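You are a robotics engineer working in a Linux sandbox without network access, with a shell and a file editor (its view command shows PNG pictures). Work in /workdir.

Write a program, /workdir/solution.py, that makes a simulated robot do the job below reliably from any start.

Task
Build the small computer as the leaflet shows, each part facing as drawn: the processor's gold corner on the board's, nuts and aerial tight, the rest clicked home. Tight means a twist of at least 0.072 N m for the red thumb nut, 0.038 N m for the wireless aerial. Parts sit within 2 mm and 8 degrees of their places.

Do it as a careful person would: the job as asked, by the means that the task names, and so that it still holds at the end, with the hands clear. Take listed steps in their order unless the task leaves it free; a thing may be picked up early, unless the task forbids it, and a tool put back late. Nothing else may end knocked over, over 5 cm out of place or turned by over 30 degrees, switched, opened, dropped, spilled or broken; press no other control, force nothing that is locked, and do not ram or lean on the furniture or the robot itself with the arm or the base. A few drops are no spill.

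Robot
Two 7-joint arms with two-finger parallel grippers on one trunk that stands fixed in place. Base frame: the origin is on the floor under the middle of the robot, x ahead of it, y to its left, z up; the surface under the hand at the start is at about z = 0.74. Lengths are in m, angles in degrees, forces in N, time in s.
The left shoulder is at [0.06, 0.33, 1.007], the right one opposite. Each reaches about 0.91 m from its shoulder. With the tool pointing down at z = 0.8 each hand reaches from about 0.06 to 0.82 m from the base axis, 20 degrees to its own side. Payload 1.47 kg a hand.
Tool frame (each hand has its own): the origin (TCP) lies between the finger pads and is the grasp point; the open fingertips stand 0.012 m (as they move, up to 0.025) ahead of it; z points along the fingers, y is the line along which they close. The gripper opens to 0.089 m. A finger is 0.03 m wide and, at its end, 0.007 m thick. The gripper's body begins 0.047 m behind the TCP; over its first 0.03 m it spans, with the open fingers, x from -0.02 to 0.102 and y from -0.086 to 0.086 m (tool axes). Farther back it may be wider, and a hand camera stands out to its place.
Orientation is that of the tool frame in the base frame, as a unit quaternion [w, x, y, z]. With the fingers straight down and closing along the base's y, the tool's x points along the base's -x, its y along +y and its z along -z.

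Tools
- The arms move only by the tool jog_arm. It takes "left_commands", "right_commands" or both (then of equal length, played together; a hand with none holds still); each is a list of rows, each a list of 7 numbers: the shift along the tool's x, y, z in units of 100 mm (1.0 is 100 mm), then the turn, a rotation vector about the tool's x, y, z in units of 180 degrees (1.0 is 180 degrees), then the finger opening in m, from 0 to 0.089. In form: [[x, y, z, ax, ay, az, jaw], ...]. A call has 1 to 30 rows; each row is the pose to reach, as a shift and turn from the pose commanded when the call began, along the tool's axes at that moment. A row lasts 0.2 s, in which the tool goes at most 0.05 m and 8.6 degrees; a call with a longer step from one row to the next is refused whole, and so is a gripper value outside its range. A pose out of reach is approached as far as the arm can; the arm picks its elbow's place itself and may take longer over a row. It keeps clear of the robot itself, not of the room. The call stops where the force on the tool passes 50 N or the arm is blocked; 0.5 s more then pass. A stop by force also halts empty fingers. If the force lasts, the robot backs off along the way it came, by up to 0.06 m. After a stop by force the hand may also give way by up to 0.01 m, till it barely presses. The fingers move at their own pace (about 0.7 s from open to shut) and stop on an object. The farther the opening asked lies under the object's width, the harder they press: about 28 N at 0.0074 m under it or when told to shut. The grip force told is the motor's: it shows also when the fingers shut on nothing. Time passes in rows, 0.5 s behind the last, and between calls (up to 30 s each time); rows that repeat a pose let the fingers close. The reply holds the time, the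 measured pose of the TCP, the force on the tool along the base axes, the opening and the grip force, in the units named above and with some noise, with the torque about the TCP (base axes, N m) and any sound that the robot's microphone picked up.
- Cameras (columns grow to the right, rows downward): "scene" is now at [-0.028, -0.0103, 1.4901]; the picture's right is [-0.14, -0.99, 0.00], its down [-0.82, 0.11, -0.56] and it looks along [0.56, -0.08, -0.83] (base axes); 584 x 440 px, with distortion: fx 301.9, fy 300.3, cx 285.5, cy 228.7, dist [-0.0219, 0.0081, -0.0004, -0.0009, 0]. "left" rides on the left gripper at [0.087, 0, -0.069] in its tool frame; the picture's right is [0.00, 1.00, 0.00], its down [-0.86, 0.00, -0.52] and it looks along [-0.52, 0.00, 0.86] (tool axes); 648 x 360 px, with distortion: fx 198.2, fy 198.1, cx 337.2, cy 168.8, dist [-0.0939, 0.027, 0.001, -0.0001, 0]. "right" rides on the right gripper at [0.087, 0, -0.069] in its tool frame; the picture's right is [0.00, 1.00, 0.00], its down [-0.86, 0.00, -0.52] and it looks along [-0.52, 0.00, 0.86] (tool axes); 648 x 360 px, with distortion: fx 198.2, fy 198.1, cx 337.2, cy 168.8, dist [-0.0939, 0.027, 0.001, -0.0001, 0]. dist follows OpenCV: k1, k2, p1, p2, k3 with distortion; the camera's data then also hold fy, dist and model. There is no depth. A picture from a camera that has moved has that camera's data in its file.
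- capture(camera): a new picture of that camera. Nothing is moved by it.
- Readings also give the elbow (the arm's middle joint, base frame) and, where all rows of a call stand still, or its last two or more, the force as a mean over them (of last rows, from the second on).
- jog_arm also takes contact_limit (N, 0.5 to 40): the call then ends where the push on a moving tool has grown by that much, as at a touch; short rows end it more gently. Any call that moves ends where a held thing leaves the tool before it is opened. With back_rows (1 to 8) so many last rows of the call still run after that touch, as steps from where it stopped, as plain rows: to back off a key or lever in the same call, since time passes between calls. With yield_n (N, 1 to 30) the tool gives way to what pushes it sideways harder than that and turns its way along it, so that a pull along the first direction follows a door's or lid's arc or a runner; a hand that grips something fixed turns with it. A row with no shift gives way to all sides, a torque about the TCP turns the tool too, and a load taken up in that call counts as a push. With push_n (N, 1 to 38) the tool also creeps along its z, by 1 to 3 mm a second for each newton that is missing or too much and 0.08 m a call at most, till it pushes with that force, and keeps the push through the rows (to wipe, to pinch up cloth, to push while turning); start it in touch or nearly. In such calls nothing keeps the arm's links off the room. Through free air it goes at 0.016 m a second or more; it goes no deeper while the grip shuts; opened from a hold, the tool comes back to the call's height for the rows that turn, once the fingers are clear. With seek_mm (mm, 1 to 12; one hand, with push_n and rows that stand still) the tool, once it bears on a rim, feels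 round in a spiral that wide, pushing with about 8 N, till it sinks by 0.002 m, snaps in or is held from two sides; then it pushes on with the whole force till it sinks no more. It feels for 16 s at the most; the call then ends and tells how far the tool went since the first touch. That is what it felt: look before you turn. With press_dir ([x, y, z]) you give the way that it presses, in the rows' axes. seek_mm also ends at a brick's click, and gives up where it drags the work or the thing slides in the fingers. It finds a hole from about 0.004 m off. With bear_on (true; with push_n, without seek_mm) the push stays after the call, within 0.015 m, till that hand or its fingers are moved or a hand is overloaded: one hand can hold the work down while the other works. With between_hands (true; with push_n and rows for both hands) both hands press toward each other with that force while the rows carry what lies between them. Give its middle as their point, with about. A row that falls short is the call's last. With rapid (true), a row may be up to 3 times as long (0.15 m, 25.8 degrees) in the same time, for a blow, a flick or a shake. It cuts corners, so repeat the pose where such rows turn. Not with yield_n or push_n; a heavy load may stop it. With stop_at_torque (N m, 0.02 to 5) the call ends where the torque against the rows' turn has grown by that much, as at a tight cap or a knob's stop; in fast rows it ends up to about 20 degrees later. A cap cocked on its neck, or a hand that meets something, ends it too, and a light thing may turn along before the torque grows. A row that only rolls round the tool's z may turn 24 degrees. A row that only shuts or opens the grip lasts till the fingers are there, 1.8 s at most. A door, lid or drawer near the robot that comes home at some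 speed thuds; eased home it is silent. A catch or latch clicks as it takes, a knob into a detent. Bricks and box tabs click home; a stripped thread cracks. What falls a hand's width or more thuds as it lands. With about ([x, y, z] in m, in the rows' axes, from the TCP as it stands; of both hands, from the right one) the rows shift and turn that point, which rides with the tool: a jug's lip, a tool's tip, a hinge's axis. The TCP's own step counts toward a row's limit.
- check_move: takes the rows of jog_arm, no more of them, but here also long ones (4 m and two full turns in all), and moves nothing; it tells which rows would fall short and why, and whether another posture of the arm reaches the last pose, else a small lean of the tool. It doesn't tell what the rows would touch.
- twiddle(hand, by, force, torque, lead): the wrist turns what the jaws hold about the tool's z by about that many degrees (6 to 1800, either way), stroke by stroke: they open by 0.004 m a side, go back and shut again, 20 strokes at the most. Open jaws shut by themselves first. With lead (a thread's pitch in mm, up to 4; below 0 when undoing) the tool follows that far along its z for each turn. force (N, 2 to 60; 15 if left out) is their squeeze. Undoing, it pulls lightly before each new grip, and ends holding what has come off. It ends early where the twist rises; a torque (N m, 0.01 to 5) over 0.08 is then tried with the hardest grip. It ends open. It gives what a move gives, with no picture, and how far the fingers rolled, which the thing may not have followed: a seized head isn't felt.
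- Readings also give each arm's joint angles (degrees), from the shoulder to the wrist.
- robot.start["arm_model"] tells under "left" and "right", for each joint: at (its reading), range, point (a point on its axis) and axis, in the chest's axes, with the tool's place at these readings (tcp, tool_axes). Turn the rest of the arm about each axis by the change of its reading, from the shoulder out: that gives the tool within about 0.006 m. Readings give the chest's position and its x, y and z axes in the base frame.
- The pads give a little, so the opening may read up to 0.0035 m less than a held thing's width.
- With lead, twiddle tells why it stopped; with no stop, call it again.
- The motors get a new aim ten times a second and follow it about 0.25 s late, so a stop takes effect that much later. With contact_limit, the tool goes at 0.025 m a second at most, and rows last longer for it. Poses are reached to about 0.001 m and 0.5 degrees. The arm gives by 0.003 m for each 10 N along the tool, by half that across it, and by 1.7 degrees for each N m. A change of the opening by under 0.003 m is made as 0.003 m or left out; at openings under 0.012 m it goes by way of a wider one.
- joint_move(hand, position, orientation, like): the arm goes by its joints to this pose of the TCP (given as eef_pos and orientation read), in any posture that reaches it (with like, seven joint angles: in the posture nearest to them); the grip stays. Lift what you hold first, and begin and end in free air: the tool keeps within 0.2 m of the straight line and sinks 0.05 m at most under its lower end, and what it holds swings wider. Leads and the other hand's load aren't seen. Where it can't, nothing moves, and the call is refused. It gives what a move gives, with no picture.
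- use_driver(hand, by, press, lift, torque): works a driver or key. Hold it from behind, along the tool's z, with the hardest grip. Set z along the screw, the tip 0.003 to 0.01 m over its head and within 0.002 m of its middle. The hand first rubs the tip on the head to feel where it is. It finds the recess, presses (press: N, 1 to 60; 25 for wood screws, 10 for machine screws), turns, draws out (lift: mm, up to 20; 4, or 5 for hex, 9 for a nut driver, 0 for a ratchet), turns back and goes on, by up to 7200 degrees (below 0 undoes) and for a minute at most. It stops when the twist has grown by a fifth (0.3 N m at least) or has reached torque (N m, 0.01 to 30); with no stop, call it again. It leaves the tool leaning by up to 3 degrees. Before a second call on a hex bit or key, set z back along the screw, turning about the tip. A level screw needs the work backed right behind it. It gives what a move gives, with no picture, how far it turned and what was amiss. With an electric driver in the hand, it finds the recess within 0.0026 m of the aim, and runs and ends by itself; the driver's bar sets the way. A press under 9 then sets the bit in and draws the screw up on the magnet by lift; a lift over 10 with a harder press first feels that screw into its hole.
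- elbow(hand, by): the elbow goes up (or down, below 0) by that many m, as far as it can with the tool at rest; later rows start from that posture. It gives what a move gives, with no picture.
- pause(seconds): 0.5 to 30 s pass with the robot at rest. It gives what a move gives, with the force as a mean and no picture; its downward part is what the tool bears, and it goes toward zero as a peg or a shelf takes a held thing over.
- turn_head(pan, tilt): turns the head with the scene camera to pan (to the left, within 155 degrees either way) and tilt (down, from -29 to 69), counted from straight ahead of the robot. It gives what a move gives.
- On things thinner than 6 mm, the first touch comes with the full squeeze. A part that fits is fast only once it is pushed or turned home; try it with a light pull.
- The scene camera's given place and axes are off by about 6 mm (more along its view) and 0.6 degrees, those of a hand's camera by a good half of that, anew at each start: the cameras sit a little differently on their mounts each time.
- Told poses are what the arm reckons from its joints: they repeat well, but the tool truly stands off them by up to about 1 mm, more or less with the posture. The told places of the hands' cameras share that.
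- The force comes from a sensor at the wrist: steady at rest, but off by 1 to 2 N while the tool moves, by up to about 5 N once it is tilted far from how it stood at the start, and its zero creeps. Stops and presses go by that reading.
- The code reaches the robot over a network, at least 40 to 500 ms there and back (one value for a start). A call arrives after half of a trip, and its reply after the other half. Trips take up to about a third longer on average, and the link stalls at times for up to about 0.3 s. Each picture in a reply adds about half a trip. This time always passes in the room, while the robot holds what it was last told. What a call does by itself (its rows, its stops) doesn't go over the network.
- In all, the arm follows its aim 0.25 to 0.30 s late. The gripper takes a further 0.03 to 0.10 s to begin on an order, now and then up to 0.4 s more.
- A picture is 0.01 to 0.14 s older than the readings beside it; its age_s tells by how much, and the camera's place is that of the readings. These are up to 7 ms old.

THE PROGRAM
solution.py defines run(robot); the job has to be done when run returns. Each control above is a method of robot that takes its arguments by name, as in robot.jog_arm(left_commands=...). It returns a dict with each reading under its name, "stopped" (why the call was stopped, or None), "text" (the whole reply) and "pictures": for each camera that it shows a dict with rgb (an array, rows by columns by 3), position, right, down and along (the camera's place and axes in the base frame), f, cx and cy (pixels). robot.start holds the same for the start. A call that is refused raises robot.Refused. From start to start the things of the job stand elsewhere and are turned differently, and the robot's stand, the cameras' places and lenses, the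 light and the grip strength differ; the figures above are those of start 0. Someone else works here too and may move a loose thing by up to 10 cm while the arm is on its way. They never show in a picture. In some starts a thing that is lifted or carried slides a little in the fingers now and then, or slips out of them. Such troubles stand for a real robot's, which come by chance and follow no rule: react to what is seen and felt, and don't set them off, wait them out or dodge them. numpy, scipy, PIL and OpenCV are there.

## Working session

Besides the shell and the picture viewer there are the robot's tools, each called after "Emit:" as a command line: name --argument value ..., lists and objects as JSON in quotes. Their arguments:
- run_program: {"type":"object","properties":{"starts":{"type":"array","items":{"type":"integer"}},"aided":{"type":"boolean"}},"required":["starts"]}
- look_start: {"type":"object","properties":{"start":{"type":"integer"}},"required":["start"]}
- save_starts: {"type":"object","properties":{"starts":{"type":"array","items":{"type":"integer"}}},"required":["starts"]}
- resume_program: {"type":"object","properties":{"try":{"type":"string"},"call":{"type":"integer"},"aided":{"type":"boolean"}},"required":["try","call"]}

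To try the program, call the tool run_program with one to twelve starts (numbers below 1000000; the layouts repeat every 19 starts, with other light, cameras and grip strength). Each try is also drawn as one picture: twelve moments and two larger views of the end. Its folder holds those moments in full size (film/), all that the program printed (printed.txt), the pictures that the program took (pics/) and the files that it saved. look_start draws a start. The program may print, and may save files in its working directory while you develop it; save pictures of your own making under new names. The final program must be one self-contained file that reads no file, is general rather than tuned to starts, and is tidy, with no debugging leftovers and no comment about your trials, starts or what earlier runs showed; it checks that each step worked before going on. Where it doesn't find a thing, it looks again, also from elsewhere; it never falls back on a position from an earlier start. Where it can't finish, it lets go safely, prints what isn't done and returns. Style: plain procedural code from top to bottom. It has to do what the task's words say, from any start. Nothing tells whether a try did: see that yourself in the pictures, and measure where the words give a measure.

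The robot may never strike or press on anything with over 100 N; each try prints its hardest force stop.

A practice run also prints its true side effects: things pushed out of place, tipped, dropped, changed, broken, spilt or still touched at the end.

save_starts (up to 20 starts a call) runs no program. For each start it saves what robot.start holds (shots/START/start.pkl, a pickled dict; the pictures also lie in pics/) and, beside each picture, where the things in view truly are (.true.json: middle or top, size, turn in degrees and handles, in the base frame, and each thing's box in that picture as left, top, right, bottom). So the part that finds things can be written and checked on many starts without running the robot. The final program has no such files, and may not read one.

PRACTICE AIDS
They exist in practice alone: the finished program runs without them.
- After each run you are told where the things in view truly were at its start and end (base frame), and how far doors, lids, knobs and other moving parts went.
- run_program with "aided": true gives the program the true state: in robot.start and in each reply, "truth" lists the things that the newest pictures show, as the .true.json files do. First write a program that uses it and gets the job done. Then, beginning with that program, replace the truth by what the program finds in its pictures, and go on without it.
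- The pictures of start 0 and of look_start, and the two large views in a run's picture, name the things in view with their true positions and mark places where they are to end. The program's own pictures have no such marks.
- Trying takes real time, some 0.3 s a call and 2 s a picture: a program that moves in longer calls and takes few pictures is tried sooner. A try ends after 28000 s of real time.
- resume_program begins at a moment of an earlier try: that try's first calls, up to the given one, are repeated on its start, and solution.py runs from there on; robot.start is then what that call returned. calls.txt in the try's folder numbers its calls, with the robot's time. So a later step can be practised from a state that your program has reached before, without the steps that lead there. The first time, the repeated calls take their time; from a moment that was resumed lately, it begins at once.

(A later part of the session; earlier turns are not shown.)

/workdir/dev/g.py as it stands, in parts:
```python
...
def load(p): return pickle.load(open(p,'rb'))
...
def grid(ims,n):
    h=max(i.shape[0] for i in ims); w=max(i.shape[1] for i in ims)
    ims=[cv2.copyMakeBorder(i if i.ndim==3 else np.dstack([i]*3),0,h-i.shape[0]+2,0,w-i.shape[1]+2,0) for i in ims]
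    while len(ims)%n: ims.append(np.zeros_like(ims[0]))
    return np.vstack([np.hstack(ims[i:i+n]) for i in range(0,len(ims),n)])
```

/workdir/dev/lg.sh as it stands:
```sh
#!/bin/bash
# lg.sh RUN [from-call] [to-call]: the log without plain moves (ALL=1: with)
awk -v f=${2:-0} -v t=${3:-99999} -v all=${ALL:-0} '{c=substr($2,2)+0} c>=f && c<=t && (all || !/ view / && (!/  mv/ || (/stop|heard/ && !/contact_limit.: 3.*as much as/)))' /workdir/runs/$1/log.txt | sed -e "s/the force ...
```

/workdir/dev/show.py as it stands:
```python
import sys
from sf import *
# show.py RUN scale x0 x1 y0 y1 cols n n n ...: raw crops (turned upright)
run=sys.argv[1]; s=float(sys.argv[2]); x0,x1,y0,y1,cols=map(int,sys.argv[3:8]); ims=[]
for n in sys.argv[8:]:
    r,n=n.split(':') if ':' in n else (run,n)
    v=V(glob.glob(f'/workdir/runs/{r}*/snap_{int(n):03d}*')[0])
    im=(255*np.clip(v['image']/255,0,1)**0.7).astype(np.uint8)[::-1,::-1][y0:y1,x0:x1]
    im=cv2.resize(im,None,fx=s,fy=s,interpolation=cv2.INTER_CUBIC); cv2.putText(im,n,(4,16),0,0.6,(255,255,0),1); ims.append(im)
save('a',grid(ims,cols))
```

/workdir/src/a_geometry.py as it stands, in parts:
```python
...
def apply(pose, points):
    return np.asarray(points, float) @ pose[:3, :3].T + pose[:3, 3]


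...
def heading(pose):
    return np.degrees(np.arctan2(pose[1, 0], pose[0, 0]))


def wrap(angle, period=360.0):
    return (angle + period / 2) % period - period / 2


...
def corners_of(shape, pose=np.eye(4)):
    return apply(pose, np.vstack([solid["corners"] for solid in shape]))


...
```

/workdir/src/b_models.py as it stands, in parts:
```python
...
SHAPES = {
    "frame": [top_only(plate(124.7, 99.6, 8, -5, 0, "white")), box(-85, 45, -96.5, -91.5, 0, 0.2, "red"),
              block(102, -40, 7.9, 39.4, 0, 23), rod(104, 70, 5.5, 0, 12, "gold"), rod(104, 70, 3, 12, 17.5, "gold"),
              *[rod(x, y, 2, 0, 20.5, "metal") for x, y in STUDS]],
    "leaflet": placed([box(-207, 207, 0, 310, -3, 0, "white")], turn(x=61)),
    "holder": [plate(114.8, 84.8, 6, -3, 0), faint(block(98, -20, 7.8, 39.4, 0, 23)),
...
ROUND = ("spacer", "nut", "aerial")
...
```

```bash
cd /workdir && ALL=1 W=200 dev/lg.sh 021_start1 133 138; grep -A25 '^c136 ' runs/021_start1/texts.txt | grep -v "^right\|chest\|head" | cut -c1-300; echo ======; W=200 dev/lg.sh 021_start5 101 130; cat > dev/tr.py <<'E'
import sys,glob,pickle,numpy as np
# tr.py RUN n… : believed poses against the truth in snaps
np.set_printoptions(suppress=True,precision=1,linewidth=200)
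sys.path.insert(0,'/workdir')
src=''.join(open(f).read() for f in sorted(glob.glob('/workdir/src/[ab]*.py'))); exec(src)
N={'frame':'frame','board':'mainboard','processor':'processor','spacer':'spacer','nut':'nut','memory':'memory','heat sink':'sink','fan':'fan','power module':'power','graphics card':'graphics','drive':'drive','aerial':'aerial'}
def cmp(d,name):
    k=name.rstrip(' 1234'); p=d['poses'][name]; c=corners_of(SHAPES[k]); m=apply(p,(c.min(0)+c.max(0))/2)
    ts=[t for t in d['truth'] or [] if N[k] in t['name']]
    if not ts: return name+': -'
    t=min(ts,key=lambda t:np.linalg.norm(1000*np.array(t['centre'])-m))
    return '%s: true %s d %s yaw %s (%.0f) tilt %s'%(name,1000*np.array(t['centre']),1000*np.array(t['centre'])-m,t['yaw'],heading(p),t.get('tilt'))
if __name__=='__main__':
    names=[a for a in sys.argv[2:] if not a.isdigit()]
    for n in [a for a in sys.argv[2:] if a.isdigit()]:
        d=pickle.load(open(glob.glob('/workdir/runs/%s/snap_%03d_*'%(sys.argv[1],int(n)))[0],'rb'))
        print(n,d['cam'],d['pose'][:3,3],'w',d['read'][d['cam']+'_width'],*[cmp(d,x) for x in (names or [x for x in (d['holds'],'frame') if x]) if x in d['poses']],sep=' | ')
E
grep "view" runs/021_start5/log.txt | tail -5
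```

```text
c133 mv l [212.2 399.1 829.8] err [-0.2 -0.1 0.0 0.0 -0.1 0.0] F [-0.2 -0.2 0.] w 26.9 
c134 mv l [212.2 399.1 799.8] err [0.3 0.1 -0.3 0.0 -0.1 0.2] F [-0.1 -0.5 -0.3] w 26.9 {contact_limit: 8} 
c135 view 36 left
c135 fit nut 2 [-0.2 0.8 -0.0 -0. -0. 0.] e0.9 c0.96
c135 plan nut 2 left cost 4.8 16 [210. -0. -0.] [0. 0. 27.6]
c136 mv l [211.9 400. 767.6] err [1.9 -0.2 -20.6 0.0 -0.2 -0.0] F [-0.2 -0.2 0.] w 26.9 {contact_limit: 5} 
c137 mv l [211.9 400. 799.7] err [0.2 0.1 -0.2 0.0 -0.2 -0.0] F [-0.1 -0.6 0.5] w 26.9 
c137 plan nut 2 left cost 4.8 16 [210. -0. -0.] [0. 0. 27.6]
c138 mv l [211.9 400. 814.6] err [-0.5 -0.1 -0.0 0.0 -0.2 -0.0] F [-0.4 -0.3 0.1] w 26.9 
c136 jog_arm time: 445.1
left_eef_pos: [0.2135, 0.4011, 0.7882]
left_orientation: [0.0, 0.966, 0.259, -0.002]
left_force: [-0.3, 0.1, 0.0]
left_wrist_torque: [-0.02, -0.03, 0.01]
left_width: 0.0269
left_grasp_force: 0.0
left_joint angles: [20.9, -115.6, -86.8, 181.1, -86.1, 115.7, 52.2]
left_elbow: [-0.1689, 0.4739, 0.8831]
left hand out of reach, approached as far as the arm can: row 5 (row 5: joint 2, 4 at its end (1 is at the shoulder); short by 0.003 m and 0.0 degrees)
left joints allow a turn about the tool's z of: [160.0, -120.0]
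c137 jog_arm time: 446.2
left_eef_pos: [0.2122, 0.3999, 0.7999]
left_orientation: [0.0, 0.966, 0.259, -0.002]
left_force: [-0.5, 0.5, -0.5]
======
c103 fed [-0.0 -1.8 -20.5 -0.0 -0.1 -0.2] [-0.4 -1.2 -3.] [-0. -0.0 0.0]
c106 fed [3.2 0.0 -20.4 -0.1 -0.1 -0.0] [-0.6 0.4 -2.9] [-0.0 -0.0 0.0]
c109 fed [-3.4 -0.1 -20.6 -0.2 -0.1 -0.0] [-0.9 0.9 -3.3] [0.0 0.0 0.0]
c112 fed [1.5 1.4 -20.4 -0.0 0.0 -0.0] [-0.2 1.3 -4.] [-0.0 0.0 0.0]
c115 fed [1.3 -1.6 -20.7 0.2 0.5 -0.0] [1.4 0.5 -2.4] [0.0 -0.0 0.0]
c118 fed [-2.1 1.7 -20.4 0.3 0.4 -0.0] [-0.8 0.6 -2.9] [-0.0 0.0 0.0]
c121 fed [-1.8 -1.8 -20.6 0.3 0.4 -0.0] [-0.4 -1.4 -2.8] [-0.0 0.0 0.0]
 146.8 c71 view 24 left
 156.5 c76 view 25 left
 163.0 c79 view 26 left
 169.6 c82 view 27 left
 180.2 c88 view 28 left
```

```bash
cd /workdir && python3 dev/tr.py 021_start5 27 28 "spacer 3" frame; W=200 dev/lg.sh 021_start5 62 79; python3 dev/show.py 021_start5 5 270 400 90 230 2 27 28
```

```text
27 | left | [290.  296.1 801.2] | w | 0.0227 | spacer 3: true [290. 296. 746.] d [ 0.2 -0.1 -1. ] yaw -100.0 (-0) tilt 90 | frame: true [375.  66. 757.] d [-0.  -0.1 -4. ] yaw -180.0 (-180) tilt 0
28 | left | [318.1 -11.7 814.5] | w | 0.0122 | spacer 3: true [318. -11. 793.] d [-0.1  0.1 -1. ] yaw 175.0 (-80) tilt 90 | frame: true [375.  66. 757.] d [-0.  -0.1 -4. ] yaw -180.0 (-180) tilt 0
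c63 load spacer 2 [-0.2 0.0 0.4 -0. -0.4 -0.] e0.9 c1.0 12.8
c63 group frame [0.0 -0.2 0.1 0.0 -0.1 0.0] e0.93
c65 fed [-0.6 -0.1 0.2 -0.0 -0.1 0.1] [0.1 0.2 -0.3] [0.0 -0.0 0.0]
c65 home True [-0.6 -0.1 0.2 -0.0 -0.1 0.1] [0.1 0.2 -0.3]
c68 group frame [-0.1 -0.0 0. -0.0 -0.0 0.0] e0.93
c68 seated spacer 2 [-0.0 0.0 -0.0 0.0 -0. 0.] e0.8 c0.91
c68 MARK step 2 spacer
c68 plan spacer 3 left cost 0.6 13 [165. 0. 0.] [0. 0. 27.1]
c71 fit spacer 3 [-0.5 0.3 -0.0 0. 0. -0.] e0.9 c0.98
c71 plan spacer 3 left cost 0.2 13 [165. 0. 0.] [0. 0. 27.1]
c73 closed spacer 3 12.8 13 [-0.3 0.0 0.5 -0. -0. -0.0] [-0.3 -0.1 0.1]
c74 mv l [333.5 304.7 797.2] err [-0.6 0.0 -0.1 -0.0 -0.1 0.0] F [0.0 0.1 -0.3] w 0.0 {stopped: in row 4 (left hand): the held thing left the tool}
c74 LOST spacer 3
c79 spot spacer [([291.0, 296.0], 0.95), ([234.0, 188.0], 0.62), ([234.0, 215.0], 0.59), ([234.0, 173.0], 0.58), ([471.0, 170.0], 0.55), ([234.0, 158.0], 0.53), ([234.0, 230.0], 0.47), ([384.0, 287.0]
c79 fit spacer 3 [-0.7 0.2 -0. -0. -0. -0.] e0.6 c0.92
c79 plan spacer 3 left cost 0.6 13 [165. -0. -0.] [0. 0. 27.1]
```

View /workdir/pics/a.png

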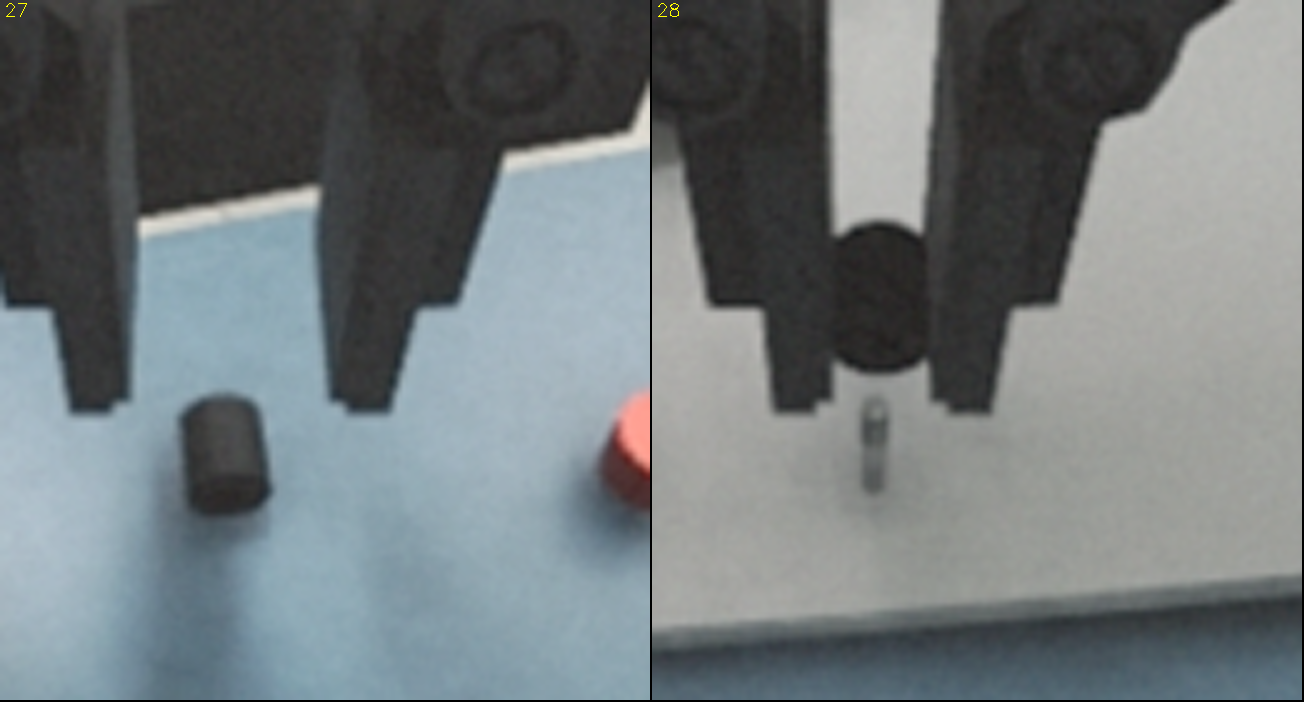

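```bash
cd /workdir && for s in 0 1 2 4 5 6 7 8; do echo "== $s"; W=170 dev/lg.sh 021_start$s | grep -E "LOST|left the tool|thud|spot|crack" | grep -v "^c4[0-9] spot" ; grep -c "out of reach" runs/021_start$s/texts.txt; done
```

```text
== 0
0
== 1
3
== 2
c264 mv r [475.6 -2.7 829.7] err [-0.6 0.3 -0.5 0.0 0.2 -0.1] F [-0.2 -0.1 -1.6] w 41.2 {stopped: in row 4 (right hand): the held thing left the tool}
0
== 4
c79 spot spacer [([457.0, 368.0], 0.73), ([286.0, 263.0], 0.7), ([472.0, 368.0], 0.5), ([526.0, 368.0], 0.47), ([511.0, 368.0], 0.46), ([496.0, 368.0], 0.45), ([289.0, 29
c88 spot spacer [([287.0, 217.0], 0.92), ([287.0, 196.0], 0.83), ([458.0, 367.0], 0.57), ([287.0, 232.0], 0.52), ([287.0, 247.0], 0.45), ([287.0, 262.0], 0.44), ([473.0, 
c96 spot spacer [([448.0, 359.0], 0.95), ([448.0, 251.0], 0.78), ([448.0, 266.0], 0.76), ([448.0, 293.0], 0.69), ([448.0, 317.0], 0.66), ([448.0, 332.0], 0.55), ([448.0, 
c104 spot spacer [([286.0, 218.0], 0.94), ([286.0, 197.0], 0.86), ([457.0, 368.0], 0.63), ([286.0, 233.0], 0.48), ([286.0, 248.0], 0.46), ([406.0, 266.0], 0.45), ([286.0,
c112 spot spacer [([447.0, 360.0], 0.93), ([447.0, 255.0], 0.76), ([447.0, 270.0], 0.73), ([447.0, 285.0], 0.68), ([447.0, 240.0], 0.67), ([447.0, 318.0], 0.66), ([447.0,
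c120 spot spacer [([286.0, 218.0], 0.95), ([286.0, 203.0], 0.85), ([457.0, 368.0], 0.61), ([286.0, 233.0], 0.56), ([286.0, 248.0], 0.51), ([286.0, 263.0], 0.46), ([289.0,
c128 spot spacer [([448.0, 358.0], 0.94), ([448.0, 268.0], 0.78), ([448.0, 283.0], 0.75), ([448.0, 253.0], 0.73), ([448.0, 298.0], 0.71), ([448.0, 313.0], 0.67), ([448.0,
c136 spot spacer [([286.0, 218.0], 0.94), ([286.0, 203.0], 0.84), ([457.0, 368.0], 0.61), ([286.0, 233.0], 0.47), ([286.0, 248.0], 0.45), ([286.0, 263.0], 0.42), ([472.0,
c144 spot spacer [([448.0, 360.0], 0.95), ([448.0, 264.0], 0.85), ([448.0, 282.0], 0.83), ([448.0, 249.0], 0.82), ([448.0, 303.0], 0.72), ([448.0, 318.0], 0.72), ([448.0,
c152 spot spacer [([286.0, 218.0], 0.92), ([286.0, 203.0], 0.82), ([454.0, 368.0], 0.66), ([286.0, 233.0], 0.5), ([286.0, 248.0], 0.47), ([286.0, 263.0], 0.44), ([286.0, 
c160 spot spacer [([447.0, 360.0], 0.94), ([447.0, 264.0], 0.84), ([447.0, 249.0], 0.79), ([447.0, 285.0], 0.73), ([447.0, 228.0], 0.71), ([447.0, 300.0], 0.65), ([447.0,
c168 spot spacer [([286.0, 219.0], 0.95), ([286.0, 204.0], 0.86), ([457.0, 369.0], 0.66), ([286.0, 243.0], 0.55), ([286.0, 258.0], 0.49), ([286.0, 273.0], 0.42), ([289.0,
c176 spot spacer [([448.0, 358.0], 0.92), ([448.0, 256.0], 0.78), ([448.0, 271.0], 0.76), ([448.0, 289.0], 0.72), ([448.0, 313.0], 0.58), ([448.0, 241.0], 0.57), ([448.0,
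c184 spot spacer [([286.0, 218.0], 0.94), ([286.0, 203.0], 0.84), ([454.0, 368.0], 0.67), ([286.0, 233.0], 0.52), ([286.0, 248.0], 0.47), ([286.0, 263.0], 0.44), ([487.0,
c192 spot spacer [([448.0, 361.0], 0.92), ([448.0, 250.0], 0.8), ([448.0, 265.0], 0.76), ([448.0, 283.0], 0.73), ([448.0, 298.0], 0.65), ([448.0, 235.0], 0.6), ([448.0, 3
c200 spot spacer [([286.0, 215.0], 0.92), ([286.0, 197.0], 0.82), ([454.0, 368.0], 0.66), ([286.0, 230.0], 0.56), ([499.0, 368.0], 0.43), ([286.0, 245.0], 0.43), ([286.0,
c208 spot spacer [([448.0, 361.0], 0.93), ([448.0, 253.0], 0.8), ([448.0, 283.0], 0.79), ([448.0, 226.0], 0.68), ([448.0, 268.0], 0.67), ([448.0, 298.0], 0.62), ([448.0, 
0
== 5
c74 mv l [333.5 304.7 797.2] err [-0.6 0.0 -0.1 -0.0 -0.1 0.0] F [0.0 0.1 -0.3] w 0.0 {stopped: in row 4 (left hand): the held thing left the tool}
c74 LOST spacer 3
c79 spot spacer [([291.0, 296.0], 0.95), ([234.0, 188.0], 0.62), ([234.0, 215.0], 0.59), ([234.0, 173.0], 0.58), ([471.0, 170.0], 0.55), ([234.0, 158.0], 0.53), ([234.0, 
0
== 6
c77 spot spacer [([261.0, 289.0], 0.92), ([423.0, 295.0], 0.69), ([438.0, 295.0], 0.67), ([459.0, 292.0], 0.65), ([234.0, 121.0], 0.57), ([234.0, 106.0], 0.52), ([234.0, 
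0
== 7
c62 spot spacer [([352.0, 258.0], 0.95), ([232.0, 168.0], 0.62), ([232.0, 153.0], 0.59), ([232.0, 129.0], 0.55), ([232.0, 114.0], 0.55), ([232.0, 183.0], 0.55), ([394.0, 
c236 mv l [488.8 4. 843.9] err [-5.5 -7.4 -0.2 0.1 -0.2 7.3] F [-0.1 -0.3 -0.2] w 25.2 {stopped: in row 4 (left hand): the held thing left the tool}
c236 LOST processor
c242 spot processor [([314.0, 72.0], 0.35), ([314.0, 57.0], 0.34), ([314.0, 87.0], 0.33), ([329.0, 69.0], 0.33), ([641.0, 78.0], 0.32), ([329.0, 84.0], 0.32), ([329.0, 54
c260 spot processor [([748.0, 249.0], 0.39), ([733.0, 231.0], 0.36), ([751.0, 234.0], 0.34), ([733.0, 264.0], 0.34), ([784.0, -78.0], 0.33), ([763.0, 249.0], 0.33), ([646
c265 spot processor [([314.0, 66.0], 0.36), ([314.0, 81.0], 0.35), ([329.0, 69.0], 0.34), ([314.0, 51.0], 0.33), ([329.0, 84.0], 0.32), ([329.0, 54.0], 0.32), ([314.0, 96
c283 spot processor [([748.0, 249.0], 0.38), ([733.0, 228.0], 0.35), ([733.0, 264.0], 0.35), ([751.0, 234.0], 0.34), ([763.0, 246.0], 0.34), ([646.0, 258.0], 0.33), ([652
0
== 8
27
```

```bash
cd /workdir && cat > dev/slips.py <<'E'
import sys,glob,pickle,numpy as np
from tr import *
for r in sys.argv[1:]:
    print('==',r); out=[]
    for f in sorted(glob.glob('/workdir/runs/%s/snap_*'%r)):
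        d=pickle.load(open(f,'rb'))
        if d['holds'] and d['truth']:
            name=d['holds']; k=name.rstrip(' 1234'); p=d['pose']@d['load']; c=corners_of(SHAPES[k]); m=apply(p,(c.min(0)+c.max(0))/2)
            ts=[t for t in d['truth'] if N[k] in t['name']]
            if not ts: out.append('%s %s -'%(f[-30:].split('snap_')[1][:3],name)); continue
            t=min(ts,key=lambda t:np.linalg.norm(1000*np.array(t['centre'])-m))
            e=(1000*np.array(t['centre'])-m)@d['pose'][:3,:3]
            out.append('%s %s %s %s t%s'%(f.split('snap_')[1][:3],name[:6],str(e).replace('  ',' '),'' if k in ROUND else '%.0f'%wrap(t['yaw']-heading(p),180),t['tilt']))
    print('; '.join(out))
E
cd dev; python3 slips.py 021_start{0,1,2,4,5,6,7,8}
```

```text
== 021_start0
019 spacer [ 0.  0.7 -0.6]  t0; 022 spacer [ 0.3 0.3 -0.9]  t0; 025 spacer [0.5 0.5 0.5]  t0; 028 spacer [-0.8 -0.1 -0.2]  t0; 031 board [ 0.1 -0.1 0.1] 0 t0; 034 nut 1 [-0.2 -0.3 -0.5]  t0; 037 nut 2 [-0.1 0.5 0.2]  t0; 040 nut 3 [0.1 0.2 0.3]  t0; 043 nut 4 [-0.5 -0.1 -0.5]  t0; 046 proces [-0.7 0.6 -0.3] -0 t1; 049 heat s [-0.4 -0.1 0. ] 0 t0; 053 fan [-0.2 0.6 0.1] -0 t0; 056 memory [0.2 0.5 0.6] -0 t0; 059 memory [-0.5 -0.3 0.2] 0 t1; 062 graphi [-0.7 0.6 -1.1] 0 t45; 064 graphi [-0.5 0.4 1.2] -0 t1; 067 power  [-0.1 -0.6 0.4] -0 t0; 070 aerial -; 073 drive -
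== 021_start1
019 spacer [ 0.4 0.3 -0.4]  t0; 022 spacer [-0.2 -0.2 -0.4]  t0; 025 spacer [-0.4 0. -0.2]  t0; 028 spacer [ 0.4 -0.9 -0.4]  t0; 031 board [-0. -0.5 -0.3] -0 t0; 034 nut 1 [-0.2 -0.7 -0.7]  t0
== 021_start2
019 spacer [-0.1 -0. -0.2]  t0; 022 spacer [ 0.7 -0.6 -1.2]  t0; 025 spacer [ 2.3 -0.1 -2.2]  t0; 028 spacer [ 1.1 1.3 -0.8]  t0; 031 board [ 0.8 0.1 -0.3] -0 t1; 034 nut 1 [0.6 0.4 0.2]  t0; 037 nut 2 [-0.6 0.8 -0.3]  t0; 040 nut 3 [ 0.6 -0.  0.6]  t0; 043 nut 4 [-0.6 1.1 -1.1]  t0; 046 proces [ 0.8 -0.5 -0.5] 1 t1; 049 heat s [ 0.8 -0.7 -0.3] -0 t0; 053 fan [-1.1 -0.3 0.8] 1 t0; 056 memory [-0.5 -0.5 0.1] -0 t1; 059 memory [0.3 0.2 0.3] 0 t0; 062 graphi [-0.4 -0.3 5.4] 0 t45; 064 graphi [1. 1.6 2.3] -0 t0; 067 power  [-0.3 -0.6 -0.1] -0 t0; 070 aerial -; 073 drive -
== 021_start4
019 spacer [0.1 0.2 0.2]  t0; 022 spacer [ 0.6 -0.1 -0.5]  t0
== 021_start5
019 spacer [ 0.6 0.3 -0.3]  t0; 022 spacer [-0.  0.4 -0.6]  t0; 028 spacer [-0.1 0.1 1. ]  t90
== 021_start6
019 spacer [ 0.5 -0.3 0.7]  t0; 022 spacer [ 0.5 -0.4 0.1]  t0; 028 spacer [ 1. -0.3 0.3]  t0; 031 spacer [ 0.9 -0.7 -0.5]  t0; 034 board [ 1.1 0.3 -0.8] 0 t0; 037 nut 1 [0.2 0.7 0.4]  t1; 040 nut 2 [ 0.1 0.7 -0.2]  t1; 043 nut 3 [0.7 0.5 0.5]  t0; 046 nut 4 [ 0.1 -0.1 -0.2]  t0; 049 proces [-0.8 -0.1 -0.2] 0 t0; 052 heat s [1.5 0.8 0.2] 0 t0; 055 fan [ 0.5 0.2 -0.8] 1 t1; 058 memory [ 0.1 -0.3 1.2] -0 t1; 061 memory [-0.4 -1.  0.9] 0 t1; 064 graphics card -; 066 graphics card -; 069 power  [0.8 0.6 0.8] 0 t0; 072 aerial -; 075 drive -
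== 021_start7
019 spacer [1. 0.7 0. ]  t0; 025 spacer [-0.2 -0.1 0.3]  t0; 028 spacer [-0.4 -0.1 0. ]  t0; 031 spacer [ 0.1 -0.1 -0. ]  t0; 034 board [-0.2 0.3 -0.3] 0 t0; 037 nut 1 [-0.5 0.4 -0.3]  t0; 040 nut 2 [-0.2 0.1 -0.4]  t0; 043 nut 3 [0.7 0.3 0.5]  t1; 046 nut 4 [0. 0.5 0.1]  t0
== 021_start8
019 spacer [ 0.1 -0.1 0.2]  t0; 022 spacer [0.6 0.4 0.4]  t0; 025 spacer [-0. -0. -0.1]  t1; 028 spacer [-0.1 0.1 -0.3]  t0; 031 board [ 0.2 -0.5 -0.1] 0 t0; 034 nut 1 [-0.3 -0.  0.4]  t0; 037 nut 2 [0.3 0.2 0.4]  t0; 040 nut 3 [ 0.1 -0.6 0.7]  t0; 043 nut 4 [0.2 0.4 0.2]  t0; 046 proces [-0.7 0.5 0.1] -0 t0; 049 heat s [0.1 0.5 0.4] -1 t1
```

```bash
cd /workdir && W=200 dev/lg.sh 021_start4 68 96; python3 dev/tr.py 021_start4 24 25 26 "spacer 3"; echo; W=200 dev/lg.sh 021_start7 230 237; echo;  ALL=1 W=200 dev/lg.sh 021_start8 216 228; grep "out of reach" runs/021_start8/texts.txt | head -3 | cut -c1-400; python3 dev/show.py 021_start4 1 0 648 0 360 2 24 25 26 27
```

```text
c68 fed [0.0 -0.3 0.4 0.3 -0.1 0.] [0.5 -0.2 -1.6] [-0.0 -0.0 0.0]
c68 home True [0.0 -0.3 0.4 0.3 -0.1 0.] [0.5 -0.2 -1.6]
c71 group frame [0.1 0.0 0.0 0.0 0.0 0.] e0.97
c71 seated spacer 2 [0.3 0.1 -0.2 0.0 0.1 -0.] e0.8 c0.92
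c71 MARK step 2 spacer
c71 plan spacer 3 left cost 1.3 13 [195. 0. -0.] [0. 0. 27.1]
c74 fit spacer 3 [-5.7 4.4 -0. 0. 0. -0.] e0.0 c0.01
c79 spot spacer [([457.0, 368.0], 0.73), ([286.0, 263.0], 0.7), ([472.0, 368.0], 0.5), ([526.0, 368.0], 0.47), ([511.0, 368.0], 0.46), ([496.0, 368.0], 0.45), ([289.0, 290.0], 0.45), ([541.0, 368.0], 
c79 fit spacer 3 [-2.0 -4.0 0.0 -0. -0. 0.] e0.8 c0.77
c79 plan spacer 3 left cost 19.8 13 [120. -0. -0.] [-4.5 7.7 27.1]
c83 fit spacer 3 [-6. -6. 0. 0. 0. 0.] e0.0 c0.00
c88 spot spacer [([287.0, 217.0], 0.92), ([287.0, 196.0], 0.83), ([458.0, 367.0], 0.57), ([287.0, 232.0], 0.52), ([287.0, 247.0], 0.45), ([287.0, 262.0], 0.44), ([473.0, 370.0], 0.39), ([305.0, 274.0]
c88 fit spacer 3 [-6.8 -1.6 0.0 0. 0. -0.] e0.3 c0.93
c88 plan spacer 3 left cost 0.8 13 [150. 0. 0.] [0. 0. 27.1]
c91 fit spacer 3 [-7.3 1.5 0.0 0. -0. -0.] e0.1 c0.00
c96 spot spacer [([448.0, 359.0], 0.95), ([448.0, 251.0], 0.78), ([448.0, 266.0], 0.76), ([448.0, 293.0], 0.69), ([448.0, 317.0], 0.66), ([448.0, 332.0], 0.55), ([448.0, 236.0], 0.54), ([448.0, 221.0]
c96 fit spacer 3 [6.6 5.7 0.0 0. -0. -0.] e0.8 c0.85
c96 plan spacer 3 left cost 19.1 13 [120. 0. -0.] [-4.5 7.7 27.1]
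24 | left | [426.4 418.8 800.4] | w | 0.0233 | spacer 3: true [454. 364. 747.] d [ 27.5 -55.1   0. ] yaw -136.0 (0) tilt 0
25 | left | [426.4 419.2 959.7] | w | 0.0883
26 | left | [426.4 418.8 959.6] | w | 0.0883

c231 fit processor [-0.2 0.6 0.3 0.0 0. 0.1] e0.7 c0.81
c231 plan processor left cost 16.9 37.6 [90.0 0.0 -0.] [0. 0. 22.3]
c233 closed processor 37.4 37.6 [-0.1 -0.2 0.1 0. -0.1 0.1] [-0. 0.6 -0.5]
c236 mv l [488.8 4. 843.9] err [-5.5 -7.4 -0.2 0.1 -0.2 7.3] F [-0.1 -0.3 -0.2] w 25.2 {stopped: in row 4 (left hand): the held thing left the tool}
c236 LOST processor

c216 mv r [587.5 -167.1 771.9] err [-0.3 0.1 -0.4 -0.1 -0.0 -0.0] F [-1.6 0.6 -1.1] w 53.9 
c216 closed heat sink 53.9 54 [0.3 -0.2 0.1 0.2 0.0 0.0] [-1.6 0.6 -1.1]
c217 mv r [587.5 -167.1 801.9] err [-0.3 0.5 -0.1 -0.1 -0.0 -0.0] F [-1.6 1.3 0.3] w 53.9 
c218 mv r [391.6 145.5 851.9] err [-24.7 13.5 -0.8 -0.2 0.2 9.4] F [-0.2 -1.6 0.5] w 53.9 
c219 mv r [391.6 145.5 829.9] err [-23.3 11.2 -18.9 -0.1 0.7 7.7] F [-0.4 -1.6 0.1] w 53.9 {contact_limit: 8} 
c220 view 49 right
c220 load heat sink [-0.1 -0.1 -0.2 0.0 1.1 -0.0] e0.8 c0.6 53.900000000000006
c220 group frame [-0.4 -0.7 0.5 0.0 -0.0 -0.0] e0.88
c221 mv r [390.9 145.8 819.] err [-23.5 13.3 -28.5 -0.0 0.6 7.7] F [-0.4 -1.7 0.3] w 53.9 
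c222 mv r [395.8 137.7 821.7] err [-14.2 9. -22.1 -0.0 0.6 4.5] F [-0.3 -1.6 0.2] w 53.9 {contact_limit: 3} 
c223 mv r [390.9 145.8 807.8] err [-21.9 13.0 -35.9 -0.0 0.6 7.2] F [-0.4 -1.3 0.2] w 53.9 {contact_limit: 3} 
c224 mv r [404.4 124.3 843.9] err [-0.1 -0.9 4.3 -0.1 0.6 0.] F [-0.0 -1.7 0.0] w 53.9 {push_n: 4} 
c224 fed [-21.9 12.0 -30.6 -0.1 0.6 7.2] [-0.0 -1.7 0.0] [-0.2 -0. 0.0]
c225 mv r [390.8 147.4 819.] err [-23.5 13.1 -19.9 -0.0 0.6 7.2] F [-0.3 -1.7 0.2] w 53.9 
c226 mv r [394.1 142. 815.1] err [-16.7 11.1 -21.2 -0.4 1.0 5.2] F [0.0 -1.7 0.3] w 53.9 {contact_limit: 3} 
c227 mv r [390.8 147.4 807.8] err [-22.7 14.1 -28.3 -0.3 1.0 6.8] F [-0.0 -1.5 0.1] w 53.9 {contact_limit: 3} 
c228 mv r [405.5 125.1 836.3] err [-0.1 -0.2 5.1 -0.3 0. 0.] F [-0.4 -1.8 0.0] w 53.9 {push_n: 4} 
c228 fed [-21.0 13.9 -22.2 -0.3 1.0 6.8] [-0.4 -1.8 0.0] [-0.2 0.0 0.0]
right hand out of reach, approached as far as the arm can: row 20 (row 20: joint 1 at its end (1 is at the shoulder); short by 0.018 m and 6.0 degrees)
right hand out of reach, approached as far as the arm can: row 2 (row 2: joint 1 at its end (1 is at the shoulder); short by 0.014 m and 3.0 degrees)
right hand out of reach, approached as far as the arm can: row 3 (row 3: joint 1 at its end (1 is at the shoulder); short by 0.005 m and 1.0 degrees)
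```

View /workdir/pics/a.png

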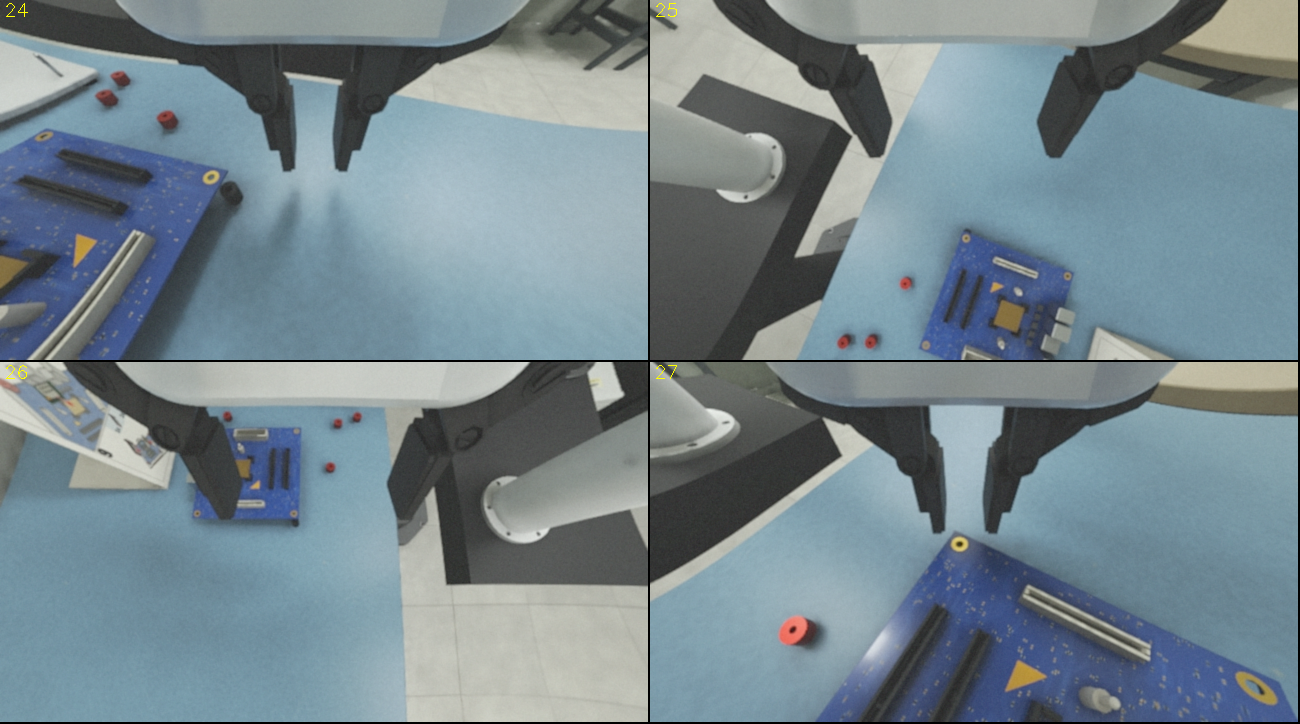

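```bash
cd /workdir && ls shots | head -30; python3 -c "
import pickle
for s in (0,5):
  d=pickle.load(open(f'shots/{s}/start.pkl','rb'))
  for h in ('left','right'):
    m=d['arm_model'][h]
    if s==0:
      for k,v in m.items():
        if isinstance(v,list) and isinstance(v[0],dict):
          for j in v: print(h,j)
        else: print(h,k,v)
  print(d['chest position'],d['chest axes'])
"; for s in 2; do W=150 dev/lg.sh 021_start$s | grep -E " load | fed |meeting|pulled|home"; done
```

```text
0
1
10
11
12
13
14
15
16
17
18
2
3
4
5
6
7
8
9
left at [61.46, -27.67, -23.35, 120.58, -10.64, 85.23, -138.6]
left range [[-175.0, 175.0], [-116.0, 118.0], [-175.0, 175.0], [-3.0, 181.0], [-175.0, 175.0], [-95.0, 178.0], [-175.0, 175.0]]
left point [[0.06, 0.33, 0.0], [0.06, 0.33, 0.0], [-0.005, 0.4495, 0.2595], [0.0337, 0.422, 0.2819], [0.3038, 0.2026, 0.3292], [0.3038, 0.2026, 0.3292], [0.3607, 0.1523, 0.2321]]
left axis [[0.0, 0.0, -1.0], [0.8785, 0.4777, 0.0], [0.2218, -0.4079, -0.8856], [0.6389, 0.7469, -0.184], [-0.747, 0.6596, 0.0835], [0.6619, 0.7496, 0.0], [0.0003, -0.0003, 1.0]]
left slides [False, False, False, False, False, False, False]
left tcp [0.3607, 0.1524, 0.0823]
left tool_axes [[-1.0, 0.0007, 0.0003], [0.0007, 1.0, 0.0003], [-0.0003, 0.0003, -1.0]]
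right at [84.39, -25.25, -49.64, 116.18, -19.24, 81.26, -139.35]
right range [[-175.0, 175.0], [-116.0, 118.0], [-175.0, 175.0], [-3.0, 181.0], [-175.0, 175.0], [-95.0, 178.0], [-175.0, 175.0]]
right point [[0.06, -0.33, 0.0], [0.06, -0.33, 0.0], [0.0478, -0.4544, 0.265], [0.0906, -0.4277, 0.2795], [0.3726, -0.2194, 0.3001], [0.3726, -0.2194, 0.3001], [0.4304, -0.1699, 0.2032]]
right axis [[0.0, 0.0, 1.0], [-0.9952, 0.0978, 0.0], [-0.0417, -0.4245, 0.9045], [-0.5771, 0.7492, 0.325], [0.7504, 0.6435, -0.1511], [-0.6511, 0.759, -0.0007], [0.0011, 0.0, -1.0]]
right slides [False, False, False, False, False, False, False]
right tcp [0.4305, -0.17, 0.0534]
right tool_axes [[-1.0, 0.0005, -0.0011], [0.0005, 1.0, 0.0], [0.0011, 0.0, -1.0]]
[0.0001, -0.0001, 1.0069] [[1.0, -0.0004, 0.0], [0.0004, 1.0, 0.0], [0.0, 0.0, 1.0]]
[0.0001, -0.0, 1.0069] [[1.0, -0.0004, 0.0], [0.0004, 1.0, 0.0], [0.0, 0.0, 1.0]]
c50 load spacer 1 [-0.4 -0.0 0.1 0. -0.2 -0.] e0.9 c0.9 12.8
c52 fed [0.1 0.2 -0. 0.1 0.0 0.3] [-0.0 -0.3 -1.8] [-0.0 -0.0 0.]
c52 home True [0.1 0.2 -0. 0.1 0.0 0.3] [-0.0 -0.3 -1.8]
c65 load spacer 2 [-0.5 -0.0 -0.2 0. -0.0 -0.] e0.8 c1.0 12.4
c67 fed [0.1 0.1 0.5 0.2 -0.1 -0.0] [0.0 -0.1 -0.3] [-0.0 -0. -0.]
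c67 home True [0.1 0.1 0.5 0.2 -0.1 -0.0] [0.0 -0.1 -0.3]
c79 load spacer 3 [-0.4 -0.0 -0.1 0. -0.1 0.] e0.9 c1.0 12.8
c81 fed [0.2 0.4 1. -0.1 -0.0 0.0] [0.0 -0.2 -0.5] [-0.0 0. -0.0]
c81 home True [0.2 0.4 1. -0.1 -0.0 0.0] [0.0 -0.2 -0.5]
c93 load spacer 4 [-0.5 -0.0 -0.1 0. -0.1 0.] e0.8 c1.0 12.4
c95 fed [-0.3 0.0 0.3 -0.0 0.1 -0.2] [-0.2 -0.1 -0.5] [-0.0 0.0 -0.]
c95 home True [-0.3 0.0 0.3 -0.0 0.1 -0.2] [-0.2 -0.1 -0.5]
c106 load board [0.3 -0.1 -1.1 -0.5 -1.1 -0.0] e0.7 c0.6 73.2
c109 fed [-0.3 0.3 -6.6 0.6 -0.0 0.0] [0.7 0.7 -1.6] [0.2 -0.2 0.0]
c111 fed [1.0 0.2 -0.8 0.1 0.1 0.1] [-0.9 0.2 2.1] [-0.0 -0.2 0.1]
c111 home True [1.0 0.2 -0.8 0.1 0.1 0.1] [-0.9 0.2 2.1]
c123 load nut 1 [-0.1 -0.0 -0.1 0. -0.0 0.] e0.8 c0.9 14.8
c125 fed [-0.0 0.5 -2.9 -0.0 -0.1 0.0] [-0.1 -0.0 -0.5] [-0.0 -0.0 0.]
c128 pulled [3.1 1.2 -2.3 -0.1 0.1 -160.0] [-2.3 -0.4 1.7]
c132 home True [7.9 2.7 0.8 -1.1 0.3 151.2] [0.0 0.8 0.]
c144 load nut 2 [-0.4 -0.0 0.0 0. -0.0 -0.] e0.9 c0.9 15.6
c146 fed [-0.4 -0.5 -3.5 -0.2 -0.2 -0.1] [-1.2 -1.1 -0.2] [-0.1 0.0 -0.0]
c149 pulled [0.2 -0.1 -3.0 -0.1 0.1 -160.2] [0.5 -0.0 -0.3]
c153 fed [0.3 -0.0 -3.7 -0.2 0.1 -0.2] [-2.0 -3.4 1.4] [-0.0 0.0 0.0]
c156 pulled [0.7 0.2 -3.3 -0.2 -0.0 -160.0] [1.8 1.3 -2.5]
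c160 fed [-1.5 -0.1 -3.8 -0.0 -0.0 0.3] [0.9 -2.7 1.8] [-0.0 0.1 -0.]
c163 pulled [-1.2 0.0 -3.3 -0.2 -0.0 -160.0] [-0.1 3.0 1.3]
c168 home True [-0.6 -0.7 0.1 -0.7 -1.0 -170.6] [0.3 0.2 -0.1]
c181 load nut 3 [-0.4 -0. 0.2 0. 0.2 0.] e0.9 c0.9 16.0
c183 fed [0.1 -0.7 -3.9 -0.0 0.2 -0.1] [0.3 -0.6 -0.5] [-0.0 -0.0 -0.0]
c186 pulled [1.2 -0.5 -3.3 -0.2 0.0 -159.8] [-1.0 2.6 1.3]
c191 home True [0.8 -1.1 0.3 -0.6 -0.4 -148.6] [-0.1 0.2 -0.4]
c204 load nut 4 [-0.2 -0.0 -0.0 0. -0.2 0.] e0.9 c1.0 16.0
c206 fed [0.2 -0.7 -3.4 -0.1 -0.2 0.0] [-0.3 -0.1 1.5] [-0.1 -0.0 0.0]
c209 pulled [-0.0 -0.5 -3.0 -0.1 0.0 -160.1] [0.6 -0.4 1.8]
c214 home True [0.7 -0.6 -1.1 1.2 -0.1 -145.9] [-0.0 0.8 -0.6]
c227 load processor [-0.7 0.0 0.6 0.0 -1.6 -0.0] e0.9 c0.6 37.6
c229 home False [0.1 -0.3 -5.3 -0.1 0.1 0.3] [0.1 -0.7 -0.5]
c242 load heat sink [-0.9 0.1 0.7 0. -0.8 0.0] e0.6 c0.6 54.0
c245 fed [0.6 -0.4 -8.0 -0.1 0.0 -0.0] [-0.7 -0.1 -2.9] [-0.1 0.0 0.0]
c247 fed [-1.3 0.2 -1.4 0.0 0.0 -0.0] [-0.2 -0.2 -0.5] [-0.0 0.0 -0.0]
c250 home False [0.3 -0.3 7.7 0.6 0.3 0.0] [-7.7 9.3 -35.1]
c278 load fan [-1.2 -0.0 0.4 0.0 -0.7 -0.0] e0.8 c0.8 50.0
c281 fed [0.3 -0.0 -1.5 0.0 -0.0 -0.0] [-0.6 0.7 -4.6] [-0.0 0.0 -0.0]
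c283 home True [0.7 0.3 -0.4 0.1 0.0 0.0] [-7.1 6.9 -23.6]
c298 load memory 1 [-0.5 0.0 -0.1 0.1 0.0 -0.1] e0.5 c0.5 4.0
c300 fed [0.4 0.2 -0.1 -0.3 0.1 0.0] [-0.7 -0.9 -2.6] [-0.1 0.0 0.0]
c303 home True [0.3 -0.3 1.2 -0.3 0.2 0.0] [-11.5 -9.6 -38.6]
c318 load memory 2 [-0.3 0.0 -0.0 -0.0 -0.1 -0.1] e0.6 c0.5 4.0
c320 fed [0.7 0.0 -0.2 0. -0.1 -0.1] [-0.3 -0.4 -0.8] [-0.0 0.0 -0.0]
c323 home True [0.1 0.0 1.5 -0.2 0.3 -0.0] [-11.4 -9.6 -37.1]
c338 load graphics card [0.1 -0.0 3.9 0.0 -0.4 -0.0] e0.6 c0.8 66.0
c340 meeting [-2.5 -0.2 2.2 0.0 -0.3 0.0] 0.6539125225869413
c348 load graphics card [0.9 -0.2 0.3 -0.1 -0.0 0.0] e0.6 c0.7 12.8
c351 fed [-0.3 0.2 -1.6 -0.0 -0.0 -0.1] [-1.9 -1.2 -4.3] [0.0 0.0 0.0]
c354 home True [-0.6 1.1 -0.0 0.2 0.3 -0.1] [-9.8 -9.6 -36.9]
c369 load power module [-0.6 -0.0 -0.2 -0.0 -0.1 -0.1] e0.5 c0.8 8.4
c371 fed [0.1 0.4 -7.0 0.1 0.1 -0.1] [0.2 -0.0 0.4] [0.0 0.1 -0.0]
c373 home True [0.2 0.0 0.3 0.1 0.1 -0.1] [-7.1 7.2 -23.1]
c387 load aerial [-0.0 0.1 -0.0 -0.1 0.2 -0.] e0.6 c0.9 9.2
c389 fed [-0.5 0.3 -6.5 0.1 -0.0 0.0] [0.5 -0.6 -0.8] [-0.1 -0.0 -0.0]
c392 pulled [0.1 -0.9 -2.6 -0.2 0.1 -159.8] [-0.3 -0.2 4.8]
c395 home True [0.1 -1.4 -0.3 0.0 1.0 -105.6] [0.1 0.2 -0.4]
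c407 load drive [-0.3 -0.1 0.0 0.0 -0.2 -0.1] e0.1 c0.9 6.8
c409 fed [0.6 0.3 -2.1 0.0 0.0 0.2] [0.2 0.2 -1.2] [0.0 0.0 -0.0]
c410 home True [0.9 0.0 -0.8 -0.0 0.0 0.2] [-1.9 3.7 -11.3]
```

```bash
cd /workdir && ALL=1 W=200 dev/lg.sh 021_start2 247 266; grep -A25 '^c218 ' runs/021_start8/texts.txt | grep "^right" | cut -c1-300; cat > dev/joints.py <<'E'
import re,sys,glob,numpy as np
import matplotlib; matplotlib.use('Agg'); import matplotlib.pyplot as plt
f,ax=plt.subplots(4,2,figsize=(16,10))
for i,r in enumerate(sys.argv[1:]):
    t=open(f'/workdir/runs/{r}/texts.txt').read()
    for j,h in enumerate(('left','right')):
        q=np.array([eval(x) for x in re.findall(h+r'_joint angles: (\[.*\])',t)])
        ax[i,j].plot(q); ax[i,j].set_title(r+h); ax[i,j].grid()
ax[0,0].legend('1234567'); plt.tight_layout(); plt.savefig('/workdir/pics/a.png',dpi=80)
E
python3 dev/joints.py 021_start{0,2,6,8}
```

```text
c247 mv r [473.5 -3.2 813.] err [0.2 0.2 -2.4 0.0 0.0 -0.0] F [-0.2 -0.2 -0.5] w 54.0 {contact_limit: 3} {stopped: in row 8 (right hand): contact}
c247 fed [-1.3 0.2 -1.4 0.0 0.0 -0.0] [-0.2 -0.2 -0.5] [-0.0 0.0 -0.0]
c248 mv r [473.5 -3.3 815.3] err [0.5 -0.0 0.1 -0.2 0.1 -0.0] F [-2.7 2.8 -11.3] w 54.0 {push_n: 12} 
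c249 mv r [473.1 -3.6 811.7] err [1.1 -0.8 -2.9 0.0 0.1 -0.0] F [-7.2 6.9 -23.2] w 54.0 {push_n: 24} 
c250 mv r [474.3 -2.9 807.6] err [1.2 0.0 1.4 0.6 0.3 0.0] F [-7.7 9.3 -35.1] w 54.0 {push_n: 38} 
c250 home False [0.3 -0.3 7.7 0.6 0.3 0.0] [-7.7 9.3 -35.1]
c251 mv r [475.5 -3.1 806.2] err [-0.4 0.3 -0.2 0.3 0.4 0.1] F [2.9 -0.5 -13.7] w 54.0 
c252 mv r [475. -3.4 806.4] err [-0.8 0.4 -0.3 0.1 0.3 -0.1] F [4.6 -2. -6.3] w 54.0 
c253 mv r [474.1 -3.7 806.7] err [0.0 0.1 -0. 0. 0. 0.] F [3.7 -2.7 -2.6] w 54.0 
c254 mv r [474.1 -3.7 806.7] err [-0. -0.1 -0.5 -0.1 0.0 -0.] F [-0.7 -0.3 -1.3] w 62.4 
c255 mv r [473.2 -4.5 851.7] err [-2.6 2.2 3.1 0.0 0.1 -0.] F [-0.4 -0.1 -0.3] w 62.4 
c256 view 50 right
c256 group frame [-0.1 -0.0 -0.0 -0.1 0.0 0.0] e0.81
c256 seated heat sink [-0.0 -3.5 -1.3 -1.7 -0.4 0.1] e0.8 c0.52
c257 mv r [475.1 -3.2 849.3] err [-0.2 0.1 0.4 0.1 -0.1 0.] F [-0. -0. -0.4] w 62.4 
c258 mv r [475.1 -3.3 849.2] err [-1. -0.1 0.2 0.0 -0.0 0.] F [-0.2 0.0 -0.5] w 41.2 
c259 mv r [475.1 -3.2 827.3] err [-0.5 0.1 -4.1 0.1 -0.1 0.] F [-0.1 -0.2 -1.3] w 41.2 {contact_limit: 3} {stopped: in row 9 (right hand): contact}
c259 touched [-0.5 0.1 -2.1 0.1 -0.1 0.] [-0.1 -0.2 -1.3] [-0. 0.0 -0.0]
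c260 mv r [475. -3.2 831.1] err [0.7 -1.1 -0.0 0.3 0.0 0.1] F [-1.9 0.9 -10.0] w 41.2 {push_n: 12} 
c261 mv r [474.7 -3.3 828.2] err [1.4 -2.8 -3.1 0.0 -0.0 0.1] F [-5.6 3.3 -24.1] w 39.6 {push_n: 24} 
c262 mv r [476.4 -0.7 824.] err [-0.3 0.1 -6.0 -0.0 -0.0 0.1] F [-11.1 7.6 -38.0] w 40.4 {push_n: 38} {heard: snap}
c263 mv r [476. -0.8 830.1] err [-0.1 1.9 0.4 0.2 0.1 -0.] F [-1.2 1.1 -17.4] w 41.6 
c264 mv r [475.6 -2.7 829.7] err [-0.6 0.3 -0.5 0.0 0.2 -0.1] F [-0.2 -0.1 -1.6] w 41.2 {stopped: in row 4 (right hand): the held thing left the tool}
c265 mv r [475.6 -2.7 829.7] err [-0.6 0.3 -0.5 0.0 0.2 -0.] F [-0.5 0.1 -1.7] w 41.2 
c266 mv r [475.6 -2.7 859.7] err [-0.6 0.6 -1. 0.1 0.2 -0.] F [-0.4 -0.0 -0.4] w 41.2 
c266 MARK step 11 fan
c266 plan fan right cost 5.1 50 [-270.9 0. 0.] [0. 0. 24.8]
right_eef_pos: [0.4058, 0.1211, 0.8529]
right_orientation: [0.002, 0.755, 0.655, 0.002]
right_force: [-1.7, 0.0, -0.6]
right_wrist_torque: [-0.01, -0.28, -0.02]
right_width: 0.0539
right_grasp_force: 27.8
right_joint angles: [175.4, -73.5, -90.1, 96.9, -74.0, 87.9, 10.1]
right_elbow: [0.3441, -0.2999, 1.09]
right hand out of reach, approached as far as the arm can: row 20 (row 20: joint 1 at its end (1 is at the shoulder); short by 0.018 m and 6.0 degrees)
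right joints allow a turn about the tool's z of: [160.0, -180.0]Traceback (most recent call last):
  File "/workdir/dev/joints.py", line 2, in <module>
    import matplotlib; matplotlib.use('Agg'); import matplotlib.pyplot as plt
    ^^^^^^^^^^^^^^^^^
ModuleNotFoundError: No module named 'matplotlib'
```

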